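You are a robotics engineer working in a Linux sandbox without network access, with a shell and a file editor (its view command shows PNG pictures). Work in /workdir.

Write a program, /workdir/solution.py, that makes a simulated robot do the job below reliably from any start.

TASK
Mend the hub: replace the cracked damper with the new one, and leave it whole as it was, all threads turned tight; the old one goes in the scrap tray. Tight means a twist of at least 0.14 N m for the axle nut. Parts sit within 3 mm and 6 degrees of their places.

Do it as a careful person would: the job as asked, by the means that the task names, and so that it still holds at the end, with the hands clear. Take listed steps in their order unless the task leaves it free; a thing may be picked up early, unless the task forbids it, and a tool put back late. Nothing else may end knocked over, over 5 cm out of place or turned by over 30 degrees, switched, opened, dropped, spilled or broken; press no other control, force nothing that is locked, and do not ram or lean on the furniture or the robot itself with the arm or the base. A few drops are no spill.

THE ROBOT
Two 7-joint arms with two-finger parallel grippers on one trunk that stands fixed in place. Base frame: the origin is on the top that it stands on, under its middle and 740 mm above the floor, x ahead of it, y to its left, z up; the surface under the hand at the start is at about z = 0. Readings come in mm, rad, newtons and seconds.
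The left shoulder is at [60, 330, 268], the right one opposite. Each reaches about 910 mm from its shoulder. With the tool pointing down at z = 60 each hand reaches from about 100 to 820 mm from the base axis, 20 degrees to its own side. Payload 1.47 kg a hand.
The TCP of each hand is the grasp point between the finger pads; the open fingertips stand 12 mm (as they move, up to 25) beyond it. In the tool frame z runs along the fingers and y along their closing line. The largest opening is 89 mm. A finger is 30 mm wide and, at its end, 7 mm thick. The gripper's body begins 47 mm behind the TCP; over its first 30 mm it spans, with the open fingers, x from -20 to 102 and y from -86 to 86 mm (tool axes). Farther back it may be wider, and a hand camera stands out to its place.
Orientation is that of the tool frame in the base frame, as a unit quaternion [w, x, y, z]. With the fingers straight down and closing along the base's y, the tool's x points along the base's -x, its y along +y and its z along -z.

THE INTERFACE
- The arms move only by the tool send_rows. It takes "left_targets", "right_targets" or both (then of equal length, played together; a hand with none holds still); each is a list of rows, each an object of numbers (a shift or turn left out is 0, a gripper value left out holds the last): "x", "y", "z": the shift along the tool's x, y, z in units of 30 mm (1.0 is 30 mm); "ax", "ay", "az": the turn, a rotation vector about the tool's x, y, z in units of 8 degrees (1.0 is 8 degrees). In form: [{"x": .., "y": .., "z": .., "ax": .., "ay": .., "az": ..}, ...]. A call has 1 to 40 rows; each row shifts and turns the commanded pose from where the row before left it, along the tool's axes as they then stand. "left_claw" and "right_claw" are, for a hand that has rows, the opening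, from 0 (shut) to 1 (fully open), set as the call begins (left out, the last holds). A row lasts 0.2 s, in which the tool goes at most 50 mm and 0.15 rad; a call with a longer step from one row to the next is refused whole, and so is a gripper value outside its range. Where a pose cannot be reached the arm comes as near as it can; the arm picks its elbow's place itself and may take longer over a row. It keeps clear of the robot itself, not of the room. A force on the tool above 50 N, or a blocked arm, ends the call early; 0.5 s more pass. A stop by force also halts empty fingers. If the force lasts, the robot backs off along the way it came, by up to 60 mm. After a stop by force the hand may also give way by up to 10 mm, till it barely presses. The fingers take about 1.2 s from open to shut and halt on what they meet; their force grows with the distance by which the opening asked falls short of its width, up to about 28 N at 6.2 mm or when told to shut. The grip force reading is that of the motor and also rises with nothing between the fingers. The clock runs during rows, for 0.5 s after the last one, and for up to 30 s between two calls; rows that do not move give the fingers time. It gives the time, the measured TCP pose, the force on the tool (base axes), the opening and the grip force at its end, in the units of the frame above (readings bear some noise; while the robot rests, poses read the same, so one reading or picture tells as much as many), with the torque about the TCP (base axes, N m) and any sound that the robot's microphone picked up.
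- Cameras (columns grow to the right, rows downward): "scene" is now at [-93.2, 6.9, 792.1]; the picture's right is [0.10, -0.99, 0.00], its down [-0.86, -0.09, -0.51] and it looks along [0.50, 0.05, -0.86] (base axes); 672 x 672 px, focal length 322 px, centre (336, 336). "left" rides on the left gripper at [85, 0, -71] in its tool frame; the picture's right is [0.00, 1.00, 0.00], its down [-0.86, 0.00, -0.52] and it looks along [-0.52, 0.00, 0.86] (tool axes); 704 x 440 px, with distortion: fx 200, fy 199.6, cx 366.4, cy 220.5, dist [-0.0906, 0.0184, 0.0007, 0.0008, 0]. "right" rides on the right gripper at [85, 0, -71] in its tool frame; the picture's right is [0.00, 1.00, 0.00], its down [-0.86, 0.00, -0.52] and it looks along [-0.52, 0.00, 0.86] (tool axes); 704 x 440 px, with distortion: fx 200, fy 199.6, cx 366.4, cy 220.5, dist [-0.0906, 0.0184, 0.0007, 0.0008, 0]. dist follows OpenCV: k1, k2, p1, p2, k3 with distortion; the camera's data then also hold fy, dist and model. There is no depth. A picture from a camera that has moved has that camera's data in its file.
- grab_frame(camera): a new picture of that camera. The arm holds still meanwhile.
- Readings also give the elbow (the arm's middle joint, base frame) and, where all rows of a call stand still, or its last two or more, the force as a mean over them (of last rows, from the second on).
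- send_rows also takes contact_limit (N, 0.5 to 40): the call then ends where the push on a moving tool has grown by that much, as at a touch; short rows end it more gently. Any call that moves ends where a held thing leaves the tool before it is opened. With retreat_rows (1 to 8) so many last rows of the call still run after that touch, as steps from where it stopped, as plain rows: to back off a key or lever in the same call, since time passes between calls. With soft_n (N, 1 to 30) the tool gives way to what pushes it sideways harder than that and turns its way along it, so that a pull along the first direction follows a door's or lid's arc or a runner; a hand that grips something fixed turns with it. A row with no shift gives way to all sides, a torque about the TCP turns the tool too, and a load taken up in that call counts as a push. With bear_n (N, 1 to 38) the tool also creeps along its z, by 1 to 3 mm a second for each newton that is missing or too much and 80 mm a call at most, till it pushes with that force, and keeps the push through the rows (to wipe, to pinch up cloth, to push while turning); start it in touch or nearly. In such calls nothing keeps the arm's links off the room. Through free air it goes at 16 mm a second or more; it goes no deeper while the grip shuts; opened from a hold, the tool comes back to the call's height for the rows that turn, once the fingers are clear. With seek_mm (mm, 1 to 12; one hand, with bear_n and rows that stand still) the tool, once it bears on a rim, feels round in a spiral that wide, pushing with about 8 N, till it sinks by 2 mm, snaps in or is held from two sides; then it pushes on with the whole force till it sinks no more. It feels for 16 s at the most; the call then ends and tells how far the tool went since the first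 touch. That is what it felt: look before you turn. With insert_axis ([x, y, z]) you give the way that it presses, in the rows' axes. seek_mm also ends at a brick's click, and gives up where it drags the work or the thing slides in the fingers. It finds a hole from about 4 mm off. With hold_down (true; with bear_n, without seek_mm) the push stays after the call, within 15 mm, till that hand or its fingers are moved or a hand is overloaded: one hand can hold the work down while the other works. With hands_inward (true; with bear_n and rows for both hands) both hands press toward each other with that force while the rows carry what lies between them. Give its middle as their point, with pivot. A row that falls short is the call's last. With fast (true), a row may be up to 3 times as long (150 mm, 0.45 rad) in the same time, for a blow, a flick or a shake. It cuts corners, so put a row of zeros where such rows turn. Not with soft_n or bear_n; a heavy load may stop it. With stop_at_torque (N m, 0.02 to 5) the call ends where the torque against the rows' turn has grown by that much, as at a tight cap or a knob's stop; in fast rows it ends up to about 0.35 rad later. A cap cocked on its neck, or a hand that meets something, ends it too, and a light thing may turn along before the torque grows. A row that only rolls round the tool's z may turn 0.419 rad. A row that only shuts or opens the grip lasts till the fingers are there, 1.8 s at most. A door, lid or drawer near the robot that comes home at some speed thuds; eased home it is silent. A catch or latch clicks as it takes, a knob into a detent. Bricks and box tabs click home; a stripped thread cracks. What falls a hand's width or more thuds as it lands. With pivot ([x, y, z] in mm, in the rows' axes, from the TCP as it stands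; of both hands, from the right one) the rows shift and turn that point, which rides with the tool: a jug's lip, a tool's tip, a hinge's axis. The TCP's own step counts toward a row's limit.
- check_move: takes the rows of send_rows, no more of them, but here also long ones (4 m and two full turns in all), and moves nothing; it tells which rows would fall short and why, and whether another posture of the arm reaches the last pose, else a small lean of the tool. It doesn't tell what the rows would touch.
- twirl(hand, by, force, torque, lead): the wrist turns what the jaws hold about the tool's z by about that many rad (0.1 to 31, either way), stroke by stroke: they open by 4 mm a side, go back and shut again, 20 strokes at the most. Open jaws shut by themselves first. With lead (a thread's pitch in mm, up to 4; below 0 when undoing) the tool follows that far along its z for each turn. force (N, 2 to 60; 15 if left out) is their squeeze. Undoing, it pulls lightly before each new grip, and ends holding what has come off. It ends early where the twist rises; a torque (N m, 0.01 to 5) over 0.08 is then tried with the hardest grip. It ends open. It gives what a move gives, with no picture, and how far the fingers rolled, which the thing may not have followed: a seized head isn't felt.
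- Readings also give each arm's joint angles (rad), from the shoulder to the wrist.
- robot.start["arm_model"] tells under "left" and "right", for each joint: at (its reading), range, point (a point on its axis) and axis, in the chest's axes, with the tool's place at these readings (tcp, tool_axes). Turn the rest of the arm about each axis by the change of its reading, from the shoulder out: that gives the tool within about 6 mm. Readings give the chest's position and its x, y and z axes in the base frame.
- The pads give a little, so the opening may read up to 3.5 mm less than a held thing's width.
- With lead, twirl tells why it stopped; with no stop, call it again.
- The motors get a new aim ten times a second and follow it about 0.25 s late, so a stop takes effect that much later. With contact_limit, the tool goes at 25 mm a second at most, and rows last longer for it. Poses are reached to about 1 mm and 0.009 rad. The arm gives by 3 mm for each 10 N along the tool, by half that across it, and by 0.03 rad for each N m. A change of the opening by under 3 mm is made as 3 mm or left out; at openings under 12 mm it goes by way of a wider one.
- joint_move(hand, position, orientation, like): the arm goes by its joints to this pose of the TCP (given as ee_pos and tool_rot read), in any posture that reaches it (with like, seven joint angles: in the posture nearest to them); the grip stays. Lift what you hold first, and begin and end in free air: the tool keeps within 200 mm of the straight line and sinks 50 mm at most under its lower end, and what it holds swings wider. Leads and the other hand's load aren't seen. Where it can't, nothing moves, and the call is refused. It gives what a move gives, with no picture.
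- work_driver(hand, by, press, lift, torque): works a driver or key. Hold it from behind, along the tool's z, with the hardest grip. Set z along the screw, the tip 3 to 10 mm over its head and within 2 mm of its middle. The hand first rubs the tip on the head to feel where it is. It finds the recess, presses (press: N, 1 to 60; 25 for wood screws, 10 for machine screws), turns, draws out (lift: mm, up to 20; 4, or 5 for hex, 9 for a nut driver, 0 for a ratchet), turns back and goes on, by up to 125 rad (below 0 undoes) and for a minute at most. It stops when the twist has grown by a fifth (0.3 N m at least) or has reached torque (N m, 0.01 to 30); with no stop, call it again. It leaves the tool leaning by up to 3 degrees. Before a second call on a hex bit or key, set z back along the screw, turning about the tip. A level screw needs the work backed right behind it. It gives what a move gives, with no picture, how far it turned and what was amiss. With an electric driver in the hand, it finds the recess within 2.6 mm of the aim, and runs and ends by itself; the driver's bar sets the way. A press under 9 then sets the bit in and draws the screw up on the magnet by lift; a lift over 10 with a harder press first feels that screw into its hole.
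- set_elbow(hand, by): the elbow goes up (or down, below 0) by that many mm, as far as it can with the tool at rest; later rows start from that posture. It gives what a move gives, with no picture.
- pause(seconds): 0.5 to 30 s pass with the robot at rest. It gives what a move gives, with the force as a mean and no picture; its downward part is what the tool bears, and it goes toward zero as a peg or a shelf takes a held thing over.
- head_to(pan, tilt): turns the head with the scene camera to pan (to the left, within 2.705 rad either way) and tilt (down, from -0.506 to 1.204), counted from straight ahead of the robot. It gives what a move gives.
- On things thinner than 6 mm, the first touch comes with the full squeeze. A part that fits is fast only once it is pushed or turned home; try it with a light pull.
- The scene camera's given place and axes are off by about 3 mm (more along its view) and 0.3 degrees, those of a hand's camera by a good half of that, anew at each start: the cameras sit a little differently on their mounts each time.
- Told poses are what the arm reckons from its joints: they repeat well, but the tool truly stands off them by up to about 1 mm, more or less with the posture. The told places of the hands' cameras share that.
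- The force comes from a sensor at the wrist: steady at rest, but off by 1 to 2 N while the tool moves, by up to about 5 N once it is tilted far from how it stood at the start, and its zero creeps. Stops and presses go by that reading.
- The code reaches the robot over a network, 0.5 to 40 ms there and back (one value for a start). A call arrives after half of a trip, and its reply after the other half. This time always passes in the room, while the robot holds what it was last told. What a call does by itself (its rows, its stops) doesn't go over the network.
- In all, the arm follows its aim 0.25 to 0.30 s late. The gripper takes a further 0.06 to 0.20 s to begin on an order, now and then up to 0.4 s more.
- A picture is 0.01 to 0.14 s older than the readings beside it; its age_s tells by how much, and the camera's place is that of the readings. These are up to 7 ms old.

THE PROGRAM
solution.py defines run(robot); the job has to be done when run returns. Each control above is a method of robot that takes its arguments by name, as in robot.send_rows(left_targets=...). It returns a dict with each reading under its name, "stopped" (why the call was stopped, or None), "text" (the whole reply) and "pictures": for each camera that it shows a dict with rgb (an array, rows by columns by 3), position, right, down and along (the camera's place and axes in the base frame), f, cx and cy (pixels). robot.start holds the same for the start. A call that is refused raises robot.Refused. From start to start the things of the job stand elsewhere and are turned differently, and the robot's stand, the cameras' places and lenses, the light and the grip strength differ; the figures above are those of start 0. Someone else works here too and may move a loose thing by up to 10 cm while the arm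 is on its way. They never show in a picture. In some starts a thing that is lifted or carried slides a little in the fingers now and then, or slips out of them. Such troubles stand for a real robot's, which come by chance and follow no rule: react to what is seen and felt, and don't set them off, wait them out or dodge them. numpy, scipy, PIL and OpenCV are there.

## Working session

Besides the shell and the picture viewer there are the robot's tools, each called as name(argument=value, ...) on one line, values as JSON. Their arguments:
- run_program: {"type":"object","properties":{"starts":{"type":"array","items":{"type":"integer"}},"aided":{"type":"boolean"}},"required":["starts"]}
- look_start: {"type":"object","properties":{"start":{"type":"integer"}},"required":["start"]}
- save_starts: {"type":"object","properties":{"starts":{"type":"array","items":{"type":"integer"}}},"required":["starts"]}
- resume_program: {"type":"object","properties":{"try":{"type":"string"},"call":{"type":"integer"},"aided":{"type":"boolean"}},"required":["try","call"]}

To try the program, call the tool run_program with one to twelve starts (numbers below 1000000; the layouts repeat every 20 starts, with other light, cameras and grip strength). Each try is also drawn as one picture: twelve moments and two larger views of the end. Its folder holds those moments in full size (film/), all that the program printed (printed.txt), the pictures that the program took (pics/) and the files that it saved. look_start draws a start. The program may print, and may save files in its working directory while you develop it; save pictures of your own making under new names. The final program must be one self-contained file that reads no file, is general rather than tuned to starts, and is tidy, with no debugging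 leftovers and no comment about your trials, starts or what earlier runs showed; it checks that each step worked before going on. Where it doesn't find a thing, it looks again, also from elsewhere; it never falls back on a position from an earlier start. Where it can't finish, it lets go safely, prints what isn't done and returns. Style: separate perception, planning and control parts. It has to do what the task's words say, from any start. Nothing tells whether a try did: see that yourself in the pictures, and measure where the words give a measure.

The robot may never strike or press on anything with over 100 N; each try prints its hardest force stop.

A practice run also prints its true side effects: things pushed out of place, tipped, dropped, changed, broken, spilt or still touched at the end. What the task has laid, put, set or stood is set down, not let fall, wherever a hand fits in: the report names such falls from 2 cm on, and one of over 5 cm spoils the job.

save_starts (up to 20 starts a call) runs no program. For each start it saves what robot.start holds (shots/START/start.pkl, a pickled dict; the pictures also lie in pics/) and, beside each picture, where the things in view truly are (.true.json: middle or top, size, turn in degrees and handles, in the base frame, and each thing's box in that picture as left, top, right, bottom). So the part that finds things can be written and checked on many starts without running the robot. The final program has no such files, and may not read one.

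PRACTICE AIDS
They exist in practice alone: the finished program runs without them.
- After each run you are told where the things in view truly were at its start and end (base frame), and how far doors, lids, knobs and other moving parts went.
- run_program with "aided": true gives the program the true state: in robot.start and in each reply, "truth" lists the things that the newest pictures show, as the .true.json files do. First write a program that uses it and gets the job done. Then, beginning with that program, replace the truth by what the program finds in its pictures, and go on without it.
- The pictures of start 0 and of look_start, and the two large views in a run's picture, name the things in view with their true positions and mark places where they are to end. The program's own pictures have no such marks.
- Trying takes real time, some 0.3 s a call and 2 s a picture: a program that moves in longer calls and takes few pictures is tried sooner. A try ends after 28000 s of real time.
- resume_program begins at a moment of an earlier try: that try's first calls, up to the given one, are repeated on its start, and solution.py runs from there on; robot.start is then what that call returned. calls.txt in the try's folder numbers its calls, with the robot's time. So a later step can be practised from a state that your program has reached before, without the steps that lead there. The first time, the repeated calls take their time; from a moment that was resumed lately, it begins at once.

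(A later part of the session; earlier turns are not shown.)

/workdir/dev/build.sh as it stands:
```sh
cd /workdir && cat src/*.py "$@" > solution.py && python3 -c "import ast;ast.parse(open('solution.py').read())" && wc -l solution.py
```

```bash
cd /workdir; cat src/60_job.py; cat dev/debug.py; cat dev/drop.py
```

```text
LOOKOUT = 225.0
TIGHT_TORQUE = 0.25
NUDGES = [upright(x, y, 0, angle) for x, y, angle
          in ((0, 0, 0), (1, 0, 0), (-1.5, 0, 1.5), (0, 0, -1.5), (1, 1, 3), (0, -1, -3))]


class Worker:
    """Finds parts, takes them and puts them down. Each skill checks its result, and raises Mishap where it failed."""

    def __init__(self, robot):
        link = Link(robot)
        self.hands = [Hand(link, side) for side in ("right", "left")]
        self.bench = None

    def attempt(self, action, tries=10):
        """Runs an action till it goes well. After a mishap the hands are emptied and the hub is looked at again."""
        for count in range(tries):
            try:
                if count and self.bench:
                    self.set_down()
                    self.see_hub(self.look_down(self.bench.hub, back=85))
                return action()
            except Mishap as mishap:
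                print(f"Mishap: {mishap}.")
                if isinstance(mishap, Slip):
                    self.bench.lose(mishap.part, mishap.pose)
                    self.bench.fallen.add(mishap.part)
        raise Stuck("too many mishaps")

    # ---- moving about

    def travel(self, hand, goal, opening=None):
        """Takes a hand to a pose, after the other hand has made room."""
        for other in self.hands:
            if other is not hand and not alike(other.pose, other.rest_pose, 20):
                self.fly(other, other.rest_pose)
        self.fly(hand, goal, opening)

    def fly(self, hand, goal, opening=None):
        """Takes a hand to a pose, over all that is in the way."""
        hand.raise_elbow()
        hand.unwind()
        points = np.vstack([hand_points(width) for width in (hand.width, hand.width if opening is None else opening)])
        if hand.load:
            points, opening = np.vstack([points, apply(hand.load.pose, hand.load.part.shape.corners[::3])]), None
        obstacles = self.bench.obstacles() if self.bench else []
        hand.move(*route(hand, goal, points, obstacles), pace=32.0 if hand.load else 45.0, opening=opening)

    def withdraw(self):
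        self.set_down()
        for hand in sorted(self.hands, key=lambda hand: -apart(hand.pose, hand.rest_pose)):
            self.fly(hand, hand.rest_pose)

    # ---- looking

    def look_from(self, hand, tool):
        """A view from a tool pose, or from as near to it as the arm gets."""
        with suppress(Unreachable):
            self.travel(hand, tool, FULL_OPENING)
        return hand.look()

    def survey(self):
        """Finds the hub, and learns from views all round it how each camera sits on its hand and tints what it sees."""
        carrier = self.find_sprocket()
        shoulders = [hand.shoulder for hand in self.hands]
        self.bench = Bench(raised(carrier, -carrier[2, 3]), shoulders)
        for hand in reversed(self.hands):
            facing = bearing(hand.shoulder, carrier)
            views = [self.look_from(hand, hand_down(*carrier[:2, 3], height, facing + turned) @ shift(-back))
                     for turned, back, height in ((0, 0, 300), (110, 0, 215), (0, 85, 215), (-110, 0, 215), (0, 0, 215))]
            screens = self.bench.things([CARRIER])
            mount, seen = calibrate(views, carrier, screens)
            if min(match(view, CARRIER.shape, seen, screens) for view in views) < FAIR_MATCH:
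                raise Mishap(f"the {hand.side} camera does not show the sprocket clearly")
            if hand is self.hands[-1]:
                carrier = upright(*seen[:2, 3], CARRIER.seat, heading(seen))
                self.bench = Bench(raised(carrier, -CARRIER.seat), shoulders)
            hand.correct(shift(*(carrier - seen)[:3, 3]), mount,
                         np.median([tint(view, CARRIER.shape, seen, screens) + view.cast for view in views], axis=0))

    def find_sprocket(self):
        right, left = self.hands
        for hand, y in ((right, None), (left, None), (right, -130), (right, -330), (left, 100), (left, 300)):
            view = hand.look() if y is None else self.look_from(hand, hand_down(300, y, 340, bearing(hand.shoulder, shift(300, y))))
            pose = find(view, CARRIER, shift(330, hand.pose[1, 3] / 2, CARRIER.seat), 330)
            if pose is not None:
                return upright(*pose[:3, 3], wrap(heading(pose), 90))
        raise Stuck("the hub is not to be seen")

    def look_down(self, target, back=40.0):
        """A view of a place from high above it. A hand with a load keeps the field to itself."""
        loaded = [hand for hand in self.hands if hand.load]
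        return self.look_from(*viewpoint(loaded or self.hands, target, LOOKOUT + 40 * len(loaded), back, self.bench.obstacles()))

    def see_hub(self, view, screens=()):
        """Notes where the hub stands, if the view shows it well."""
        bench = self.bench
        hub = hub_pose(view, bench.hub, bench.covered, [*bench.things([HUB, CARRIER] if bench.covered else [HUB]), *screens])
        if hub is not None:
            bench.move_hub(hub)

    def find_missing(self, *parts):
        for part in parts:
            if part in self.bench.missing:
                self.search(part)

    def search(self, part):
        """Looks for a missing part from above, first where it was and then all over the board."""
        bench, near = self.bench, self.bench.missing[part]
        inspected = [pose for thing, pose in bench.dead_ends if thing is part]
        spots = [bench.board @ shift(x, y) for x in (-30, 170) for y in (-310, -110, 110, 310)]
        for spot in [near, *sorted(spots, key=lambda spot: apart(spot, near))]:
            view = self.look_down(spot, back=-30 if part in bench.disturbed else 40)
            if part in bench.disturbed:
                seen = suspects(view, part, bench.landings(part, spot), bench.things())
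                pose = self.follow_up(part, bench.leads(part, spot, seen), inspected)
            else:
                pose = find(view, part, shift(*spot[:2, 3], BOARD_TOP), 220, bench.things(), count=10)
            if pose is not None:
                return bench.note(part, pose)
        if part in bench.disturbed or not part.grips:
            raise Stuck(f"the {part.name} is not to be seen")
        bench.disturbed.add(part)
        self.search(part)

    def follow_up(self, part, leads, inspected):
        """Inspects the first few leads, and no place more than twice. Returns the part's pose or None."""
        for _ in range(3):
            leads = [lead for lead in leads if sum(apart(other, lead) < 20 for other in inspected) < 2]
            if not leads:
                break
            inspected.append(leads[0])
            pose = self.inspect(part, leads[0])
            if pose is not None:
                return part.plainest(pose)
            leads = [lead for lead in leads if apart(lead, leads[0]) > 20]
        return None

    def inspect(self, part, lead):
        """The pose of a part near a lead, from close views on three sides, or None."""
        bench, views = self.bench, []
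        hand, tools = close_viewpoints(self.hands, bench, part, lead)
        for tool in tools:
            with suppress(Unreachable):
                self.travel(hand, tool, FULL_OPENING)
                views.append(hand.look())
        if len(views) < 2:
            return None
        pose = locate(views, part, lead, bench.things())
        if pose is None and any(alike(lead, seat, 1) for seat in bench.seats(part)):
            seen = [confirm(view, part, lead, bench.things()) for view in views]
            return seen[0] if all(pose is not None for pose in seen) else None
        return pose

    def see_again(self, view, part, screens=()):
        """Notes where a part now is. Returns how far that is from its last place: infinite if it is missing."""
        bench = self.bench
        seated = bench.seated(bench.places[part])
        if seated:
            self.see_hub(view, screens)
        expected, screens = bench.places[part], [*bench.things([part]), *screens]
        pose = confirm(view, part, expected, screens) if seated else find(view, part, expected, 30, screens, count=4)
        if pose is None:
            bench.lose(part, expected)
            return math.inf
        pose = part.nearest(pose, expected)
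        bench.note(part, pose)
        return gap_between(part, expected, pose)

    # ---- taking

    def bring(self, part, goals, host=None):
        """Takes a part from wherever it is to one of the poses that goals() lists, on or in host."""
        for _ in range(6):
            plan = self.approach(part, goals)
            self.take(part, plan)
            if plan.goals is goals:
                return self.put(plan.hand, goals, host)
            self.put(plan.hand, plan.goals)
        raise Stuck(f"the {part.name} cannot be set upright")

    def approach(self, part, goals):
        """Brings a hand close over a part that lies still, ready to take it. Returns the plan."""
        bench = self.bench
        for _ in range(8):
            self.find_missing(part)
            plan = (plan_carry(self.hands, part.grips, bench.places[part], goals, bench.obstacles([part]))
                    or plan_relay(self.hands, bench, part))
            if plan is None:
                self.drag_out(part)
                continue
            hand = plan.hand
            self.travel(hand, backed(bench.places[part] @ plan.grip.tool, HOVER), plan.grip.opening)
            if self.see_again(hand.look(), part) < 8:
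                hand.move(backed(bench.places[part] @ plan.grip.tool, HOVER - 8))
                if self.see_again(hand.look(), part) < 1.5:
                    return plan
        raise Mishap(f"the {part.name} does not stay in its place")

    def drag_out(self, part):
        """Draws a part into the open, with a corner of the shut fingertips set in its bore or on its top."""
        plan = plan_drag(self.hands, self.bench, part)
        if plan is None:
            self.bench.dead_ends.append((part, self.bench.places[part]))
            self.bench.disturb(part)
            raise Mishap(f"there is no room to take the {part.name}")
        hand, start, end = plan
        self.travel(hand, backed(start, HOVER), 0)
        self.bench.disturb(part)
        hand.move(raised(start, 8))
        hand.move(raised(start, -8), pace=2, contact_limit=3)
        hand.move(shift(*(end - start)[:3, 3]) @ hand.aim, pace=4, contact_limit=15)
        hand.move(backed(hand.aim, HOVER))

    def shun(self, tool):
        """Notes that a grip has failed in this pose, whichever hand tries it and whichever way round."""
        for hand in self.hands:
            hand.setbacks += [tool, tool @ turn("z", 180)]

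    def reach_down(self, part, plan):
        """Brings the open fingers round the part. From here on it counts as disturbed, till it is seen at rest again."""
        hand, tool = plan.hand, self.bench.places[part] @ plan.grip.tool
        self.bench.disturb(part)
        hand.move(backed(tool, -plan.grip.feel), pace=5, contact_limit=6)
        if np.linalg.norm(step_between(tool, hand.pose)[:3]) > 2.5:
            self.shun(tool)
            hand.move(backed(tool, HOVER))
            raise Mishap(f"the fingers met something on the way down to the {part.name}")

    def take(self, part, plan):
        hand, grip, start = plan.hand, plan.grip, self.bench.places[part]
        self.reach_down(part, plan)
        if part is NUT and self.bench.on_axle(start):
            self.unscrew(hand)
            held = inverse(grip.tool)
        else:
            hand.set_opening(0)
            held = inverse(hand.pose) @ start
            held[1, 3] = inverse(grip.tool)[1, 3]
        if not -4 < hand.width - grip.width < 6:
            self.shun(hand.pose)
            hand.let_go(grip.opening)
            raise Mishap(f"the fingers did not close well on the {part.name}")
        hand.load = Load(part, grip, held)
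        hand.move(raised(hand.aim, self.bench.clearance(part, start) + 12), pace=8)

    # ---- putting

    def put(self, hand, goals, host=None):
        """Sets the held part down at one of the poses that goals() lists. Unless it may have toppled, looks that it is there."""
        bench, part, grip = self.bench, hand.load.part, hand.load.grip
        for nudge in NUDGES:
            goal = self.line_up(hand, goals, host)
            if self.lower(hand, goal @ nudge):
                break
        else:
            raise Mishap(f"the {part.name} does not go into its place")
        bench.lose(part, goal)
        hand.let_go(grip.opening)
        if not grip.slack:
            bench.note(part, goal)
            if self.see_again(hand.look(), part) > 10:
                bench.disturb(part)
                raise Mishap(f"the {part.name} does not lie as it was put")
            bench.disturbed.discard(part)

    def set_down(self):
        """Lays what the hands hold on a free place, just as it hangs."""
        for hand in self.hands:
            if hand.load:
                load = hand.load
                load.grip, hanging = replace(load.grip, slack=SLACK), hand.pose @ load.pose
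                self.put(hand, spare_places(self.bench, load.part, shift(*-hanging[:3, 3]) @ hanging))

    def line_up(self, hand, goals, host):
        """Brings the held part over its easiest goal, and looks at both again. Returns the goal."""
        bench, load = self.bench, hand.load
        for _ in range(5):
            self.find_missing(host)
            cost, goal = easiest_goal(hand, load.grip, hand.pose, load.pose, goals(), bench.obstacles())
            if cost == math.inf:
                raise Mishap(f"the {load.part.name} cannot be put down as it is held")
            self.travel(hand, raised(goal, bench.clearance(load.part, goal) + 16 + load.grip.slack) @ inverse(load.pose))
            if load.grip.slack and host is None:
                return goal
            view = hand.look()
            held = held_pose(view, load.part, hand.pose, load.pose, bench.things())
            load.pose = load.pose if held is None else held
            screens = [(load.part.shape, hand.pose @ load.pose)]
            if bench.seated(goal):
                self.see_hub(view, screens)
            if host is None or self.see_again(view, host, screens) < 5:
                return min(goals(), key=lambda pose: np.linalg.norm(step_between(goal, pose)))
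        raise Mishap(f"the {host.name} does not stay in its place")

    def lower(self, hand, goal):
        """Lowers the held part till it touches. Returns whether it is home; if not, it is lifted again."""
        bench, load = self.bench, hand.load
        tool = goal @ inverse(load.pose)
        clear = raised(tool, bench.clearance(load.part, goal) + 6 + load.grip.slack)
        hand.move(clear)
        hand.move(raised(tool, -8), pace=3, contact_limit=load.part.weight + 4)
        while bench.seated(goal) and hand.pose[2, 3] > tool[2, 3] + 2:
            if (hand.seek(8, 3) if bench.on_axle(goal) else hand.seek(4, 2)) < 1.5:
                break
        if hand.pose[2, 3] < tool[2, 3] + (4 if bench.seated(goal) else 10 + load.grip.slack):
            return True
        hand.move(raised(hand.aim, clear[2, 3] + 10 - hand.aim[2, 3]), pace=8)
        return False

    # ---- the nut

    def square_up(self, hand):
        """With open fingers: back onto the axle's line, and round by whole flats to give the wrist room."""
        hand.set_opening(NUT.grips[0].opening)
        hand.move([hand_down(*self.bench.hub[:2, 3], hand.pose[2, 3], heading(hand.pose) - share * 60 * round(hand.twist / 60))
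                   for share in (0.5, 1.0)])

    def unscrew(self, hand):
        for _ in range(8):
            if "come off" in hand.twirl(-12.0, 1.0):
                return
            self.square_up(hand)
        hand.let_go(NUT.grips[0].opening)
        raise Mishap("the nut does not come off")

    def screw_down(self, hand):
        """Turns the nut on. Returns whether its twist rose to the tight torque."""
        for _ in range(5):
            if "torque asked" in hand.twirl(14.0, TIGHT_TORQUE):
                return True
            self.square_up(hand)
        return False

    def nut_is_down(self, hand):
        """Shuts the fingers a little above the place of the nut's flange. They find its flats only if it is on its seat."""
        flats = NUT.grips[0]
        hand.move(raised(hand.aim, NUT.seat + flats.tool[2, 3] + 2 - hand.aim[2, 3]))
        hand.set_opening(0)
        return abs(hand.width - flats.width) < 2.5


class Repair(Worker):
    """The steps of the job. Each may be begun again after a mishap."""

    def __init__(self, robot):
        super().__init__(robot)
        self.pocket = None

    def steps(self):
        return [("find the hub", self.survey),
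                *((f"take off the {part.name}", partial(self.park, part)) for part in (NUT, WASHER, COLLAR, CARRIER)),
                ("find the cracked damper", self.find_cracked),
                ("put the cracked damper in the tray", self.scrap),
                ("fit the new damper", self.fit_damper),
                *((f"refit the {part.name}", partial(self.refit, part)) for part in (CARRIER, COLLAR, WASHER)),
                ("refit and tighten the axle nut", self.tighten),
                ("check that the cracked damper is still in the tray", self.check_tray)]

    def park(self, part):
        bench = self.bench
        if part is WASHER:
            self.bring(part, lambda: all_round(raised(bench.places[REST], REST.height)), host=REST)
        else:
            self.bring(part, lambda: all_round(bench.free_spot(part, PARKING[part]), 360 if part is CARRIER else 30))

    def find_cracked(self):
        bench = self.bench
        for back in (85, 40, 120):
            view = self.look_down(bench.hub, back)
            self.see_hub(view)
            self.pocket = cracked_pocket(view, bench.hub)
            if self.pocket is not None:
                bench.full_pockets = [pocket for pocket in POCKETS if pocket is not self.pocket]
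                return bench.note(OLD_DAMPER, bench.hub @ self.pocket)
        raise Stuck("no damper looks cracked")

    def scrap(self):
        """Lays the cracked damper in the tray. If it has fallen in, it is taken up and laid down properly."""
        bench = self.bench

        def goals():
            return [bench.places[TRAY] @ upright(0, 0, TRAY_FLOOR, angle) @ OLD_DAMPER.resting(attitude)
                    for attitude in OLD_DAMPER.attitudes for angle in range(0, 360, 90)]

        for _ in range(4):
            self.find_missing(NEW_DAMPER, TRAY, OLD_DAMPER)
            if bench.in_tray(OLD_DAMPER) and OLD_DAMPER not in bench.fallen:
                return
            bench.fallen.discard(OLD_DAMPER)
            self.bring(OLD_DAMPER, goals, host=TRAY)
        raise Stuck("the cracked damper does not stay in the tray")

    def fit_damper(self):
        self.bring(NEW_DAMPER, lambda: [self.bench.hub @ self.pocket])

    def refit(self, part):
        self.bring(part, lambda: all_round(self.bench.seat(part), 90 if part is CARRIER else 30))

    def tighten(self):
        bench = self.bench
        self.bring(NUT, lambda: all_round(raised(bench.hub, THREAD_START)))
        plan = self.approach(NUT, lambda: [bench.places[NUT]])
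        hand = plan.hand
        self.reach_down(NUT, plan)
        tight = self.screw_down(hand) and self.nut_is_down(hand)
        hand.let_go(plan.grip.opening)
        bench.note(NUT, bench.seat(NUT))
        if not tight or self.see_again(hand.look(), NUT) == math.inf:
            bench.disturb(NUT)
            raise Mishap("the nut has not come tight on its seat")

    def check_tray(self):
        bench = self.bench
        view = self.look_down(bench.last_seen(TRAY))
        for part in (TRAY, OLD_DAMPER):
            if part in bench.places:
                self.see_again(view, part)
        self.scrap()


def run(robot):
    repair = Repair(robot)
    steps = [*repair.steps(), ("take the hands away", repair.withdraw)]
    try:
        while steps:
            repair.attempt(steps[0][1])
            steps.pop(0)
    except Stuck as trouble:
        print(f"Stopped: {trouble}. Not done: {'; '.join(name for name, _ in steps)}.")
        with suppress(Stuck):
            repair.attempt(repair.withdraw, tries=3)


# ---------------- development logging (not part of the final file)
import pickle as _pickle, builtins as _b, time as _time, traceback as _tb
_LOG = open('log.txt', 'w'); _S = {'n': 0, 'link': None, 'truth': [], 'calls': 0}
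_TN = {'axle nut': 'axle nut', 'washer': 'axle washer', 'collar': 'axle collar', 'sprocket carrier': 'sprocket carrier',
       'new damper': 'damper', 'cracked damper': 'cracked damper', 'scrap tray': 'scrap tray'}
def _log(*a):
    c = _S['link'].readings['clock'] if _S['link'] else 0
    _b.print(f'[{c:.0f}]', *a, file=_LOG); _LOG.flush()
def print(*a):
    _b.print(*a); _log('PRINT', *a)
def _ps(p): return 'None' if p is None else f'({p[0,3]:.1f},{p[1,3]:.1f},{p[2,3]:.1f} h{heading(p):.1f} t{min(tilt(p),180-tilt(p)):.1f})'
def _truth(part, near):
    ts = [t for t in _S['truth'] if t['name'] == _TN.get(part.name) and 'centre' in t]
    if not ts: return ''
    t = min(ts, key=lambda t: np.linalg.norm(np.array(t['centre']) - near[:3, 3]))
    return f"TRUE {t['centre'][0]:.0f},{t['centre'][1]:.0f},{t['foot_top_z'][0]:.0f}/{t['centre'][2]:.0f} h{t['yaw']:.0f} t{t['tilt']}"
_call0 = Link.call
def _call(self, control, **a):
    _S['link'] = self; _S['calls'] += 1; r = _call0(self, control, **a); R = self.readings
    side = a.get('hand') or ('left' if 'left_targets' in a else 'right')
    extra = [l for l in R['text'].split('\n') if not l.startswith(('left_', 'right_', 'chest', 'head', 'clock', 'stopped in row', 'stops so far', 'left joints', 'right joints', 'truth'))]
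    q = Rotation.from_quat(np.roll(R[side + '_tool_rot'], -1)).as_matrix(); p = shift(*R[side + '_ee_pos']); p[:3, :3] = q
    _log('   .', control[:5], side[0], len(a.get(side + '_targets', [])), {k: v for k, v in a.items() if 'targets' not in k and k != 'hand'} or '', _ps(p), 'F', R[side + '_contact_force'], 'Tz', R[side + '_torque'][2],
         'w', R[side + '_gripper_width'], 'J', *[round(v, 1) for v in R[side + '_joint angles']], 'ez', round(R[side + '_elbow'][2]), ('STOP ' + r[:90]) if r else '', [e.replace('hand out of reach, approached as far as the arm can', '')[:100] for e in extra] or '')
    return r
Link.call = _call
def _look(self):
    r = self.link.robot.grab_frame(camera=self.side); pic = r['pictures'][self.side]; _S['n'] += 1; _S['calls'] += 1; _S['truth'] = r.get('truth', [])
    _pickle.dump(dict(picture=pic, bias=self.bias, mount=self.mount, cast=self.cast, width=self.width, tool=self.pose, truth=_S['truth'], side=self.side,
                      load=self.load and (self.load.part.name, self.load.pose)), open(f"v{_S['n']:03d}.pkl", 'wb'))
    _log('look', _S['n'], self.side, _ps(self.pose))
    return View(pic, self.bias, self.mount, [(hand_shape(self.width), self.pose)], self.cast)
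Hand.look = _look
_find0 = find
def find(view, part, centre, half, screens=(), *a, **k):
    p = _find0(view, part, centre, half, screens, *a, **k)
    if not (_S.get('quiet') and p is None): _log('find', part.name, 'near', _ps(centre), half, '->', _ps(p), '' if p is None else f'm {match(view, part.shape, p, screens):.2f} tint {tint(view, part.shape, p, screens).round(2)}', _truth(part, centre if p is None else p))
    return p
_conf0 = confirm
def confirm(view, part, seat, screens):
    p = _conf0(view, part, seat, screens)
    _log('confirm', part.name, 'near', _ps(seat), '->', _ps(p), f'm {match(view, part.shape, seat if p is None else p, screens):.2f} tint {tint(view, part.shape, seat if p is None else p, screens).round(2)}', _truth(part, seat))
    return p
_held0 = held_pose
def held_pose(view, part, tool, held, screens):
    p = _held0(view, part, tool, held, screens); q = None if p is None else tool @ p
    _log('held', part.name, 'exp', _ps(tool @ held), '->', _ps(q), '' if p is None else f'm {match(view, part.shape, q, screens):.2f}', _truth(part, tool @ held))
    return p
_hub0 = hub_pose
def hub_pose(view, hub, covered, screens):
    p = _hub0(view, hub, covered, screens)
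    _log('hub', covered, _ps(p), '' if p is None else f'm {match(view, CARRIER.shape if covered else HUB, raised(p, 92 * covered), screens):.2f}',
         [(t['centre'][:2], t['yaw']) for t in _S['truth'] if t['name'] == 'wheel hub' and 'centre' in t])
    return p
_cal0 = calibrate
def calibrate(views, carrier, screens):
    m, p = _cal0(views, carrier, screens)
    _log('calib', m[:3, 3].round(2), np.degrees(cv2.Rodrigues(m[:3, :3])[0].ravel()).round(2), _ps(p), [round(match(v, CARRIER.shape, p, screens), 2) for v in views], _truth(CARRIER, p))
    return m, p
_sus0 = suspects
def suspects(view, part, fields, screens):
    _S['quiet'] = True; t = _time.process_time(); r = _sus0(view, part, fields, screens); _S['quiet'] = False
    _pickle.dump(dict(part=part.name, fields=fields, view=_S['n'], bench=_bench(_S['job'].bench)), open(f"sus{_S['n']:03d}.pkl", 'wb'))
    _log('suspects', part.name, len(r), [_ps(p) for p in r[:1]], _truth(part, fields[0][0]), f'{_time.process_time() - t:.0f}s'); return r
_loc0 = locate
def locate(views, part, suspect, screens):
    t = _time.process_time(); p = _loc0(views, part, suspect, screens)
    _pickle.dump(dict(part=part.name, suspect=suspect, views=list(range(_S['n'] - len(views) + 1, _S['n'] + 1)), bench=_bench(_S['job'].bench), result=p), open(f"loc{_S['n']:03d}.pkl", 'wb'))
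    _log('locate', part.name, 'lead', part.middle(suspect).round(), _ps(p), '' if p is None else f'mid {part.middle(p).round(1)} up {p[2, :3].round(2)} tilt {tilt(p):.0f} m {merit(views, part, p, screens):.2f}', _truth(part, suspect), f'{_time.process_time() - t:.0f}s'); return p
def _bench(b):
    return dict(hub=b.hub, places={p.name: q for p, q in b.places.items()}, full=[i for i, p in enumerate(POCKETS) if any(p is q for q in b.full_pockets)])
_plan0 = plan_carry
def plan_carry(hands, grips, start, goals, obstacles):
    p = _plan0(hands, grips, start, goals, obstacles)
    _log('plan', _ps(start), None if p is None else (p.hand.side, _ps(start @ p.grip.tool), p.grip.width, round(p.cost, 2)))
    return p
_steps0 = Repair.steps
_PARTS = {p.name: p for p in (NUT, WASHER, COLLAR, CARRIER, NEW_DAMPER, OLD_DAMPER, TRAY, REST)}
def _save(job, k):
    b = job.bench
    if b is None: return
    ix = lambda q: [i for i, p in enumerate(POCKETS) if p is q][0]
    _pickle.dump(dict(step=k, board=b.board, hub=b.hub, places={p.name: q for p, q in b.places.items()}, missing={p.name: q for p, q in b.missing.items()},
                      fallen=[p.name for p in b.disturbed], full=[ix(q) for q in b.full_pockets], pocket=None if job.pocket is None else ix(job.pocket),
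                      hands=[(h.bias, h.mount, h.aim, h.cast) for h in job.hands], model=job.hands[0].link.readings['arm_model']), open(f"state{_S['calls']:04d}.pkl", 'wb'))
    _log('saved state at call', _S['calls'], 'step', k)
def _load(job, d):
    b = job.bench = Bench(d['board'], [h.shoulder for h in job.hands]); b.hub = d['hub']
    b.places = {_PARTS[n]: q for n, q in d['places'].items()}; b.missing = {_PARTS[n]: q for n, q in d['missing'].items()}
    b.disturbed = {_PARTS[n] for n in d['fallen']}; b.full_pockets = [POCKETS[i] for i in d['full']]; job.pocket = None if d['pocket'] is None else POCKETS[d['pocket']]
    for h, x in zip(job.hands, d['hands']): h.bias, h.mount, h.aim, h.cast = x
def _steps(self):
    _S['job'] = self; steps = _steps0(self); first = 0
    if _S.get('state'): _load(self, _S['state']); first = _S['state']['step']
    return [(n, (lambda n=n, f=f, k=k: (_S.update(step=k), _log('=====', n), _save(self, k), f()))) for k, (n, f) in enumerate(steps)][first:]
Repair.steps = _steps
_search0 = Worker.search
def _search(self, part):
    if part in self.bench.disturbed and not any(h.load for h in self.hands): _save(self, _S['step'])
    return _search0(self, part)
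Worker.search = _search
_run0 = run
def run(robot):
    t = _time.time()
    if 'RESUME' in globals():
        _S['state'] = _pickle.load(open('/workdir/runs/%s/state%04d.pkl' % RESUME, 'rb')); _S['calls'] = RESUME[1]; robot.start['arm_model'] = _S['state']['model']
    try: _run0(robot)
    except BaseException:
        _log(_tb.format_exc()); raise
    finally: _log('real seconds', round(_time.time() - t))


# ---------------- practice only: let parts fall on purpose, to exercise the recovery
import random as _random
_take0, _send0 = Worker.take, Hand.send
_DROP = {'left': None, 'done': {}}
_CHANCE = globals().get('CHANCE', {'axle nut': .55, 'washer': .5, 'collar': .55, 'sprocket carrier': .35, 'new damper': .8, 'cracked damper': .6})
def _take(self, part, plan):
    if 'rng' not in _DROP: _DROP['rng'] = _random.Random(repr(self.hands[0].mount))
    rng, key = _DROP['rng'], (_S['step'], part.name)
    _DROP['left'] = rng.randint(3, 24) if key not in _DROP['done'] and rng.random() < _CHANCE[part.name] else None
    _DROP['done'][key] = True
    return _take0(self, part, plan)
Worker.take = _take
def _send(self, rows, opening=None, **options):
    if self.load and _DROP['left'] is not None:
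        if options: _DROP['left'] = None
        elif _DROP['left'] < len(rows):
            k, _DROP['left'] = _DROP['left'], None
            if k: _send0(self, rows[:k])
            load, self.load = self.load, None
            _log('FORCED DROP', load.part.name, _ps(self.pose @ load.pose))
            _send0(self, rows[k:k + 2], load.grip.opening); self.aim = self.pose
            raise Slip(load.part, self.pose @ load.pose)
        else: _DROP['left'] -= len(rows)
    return _send0(self, rows, opening, **options)
Hand.send = _send
```

```bash
cd /workdir; sh dev/build.sh; python3 -m pyflakes solution.py 2>/dev/null; awk 'length>130' solution.py | wc -l; cp -r src /tmp/src_044; cp solution.py /tmp/solution_044.py
```

```text
1731 solution.py
7
```

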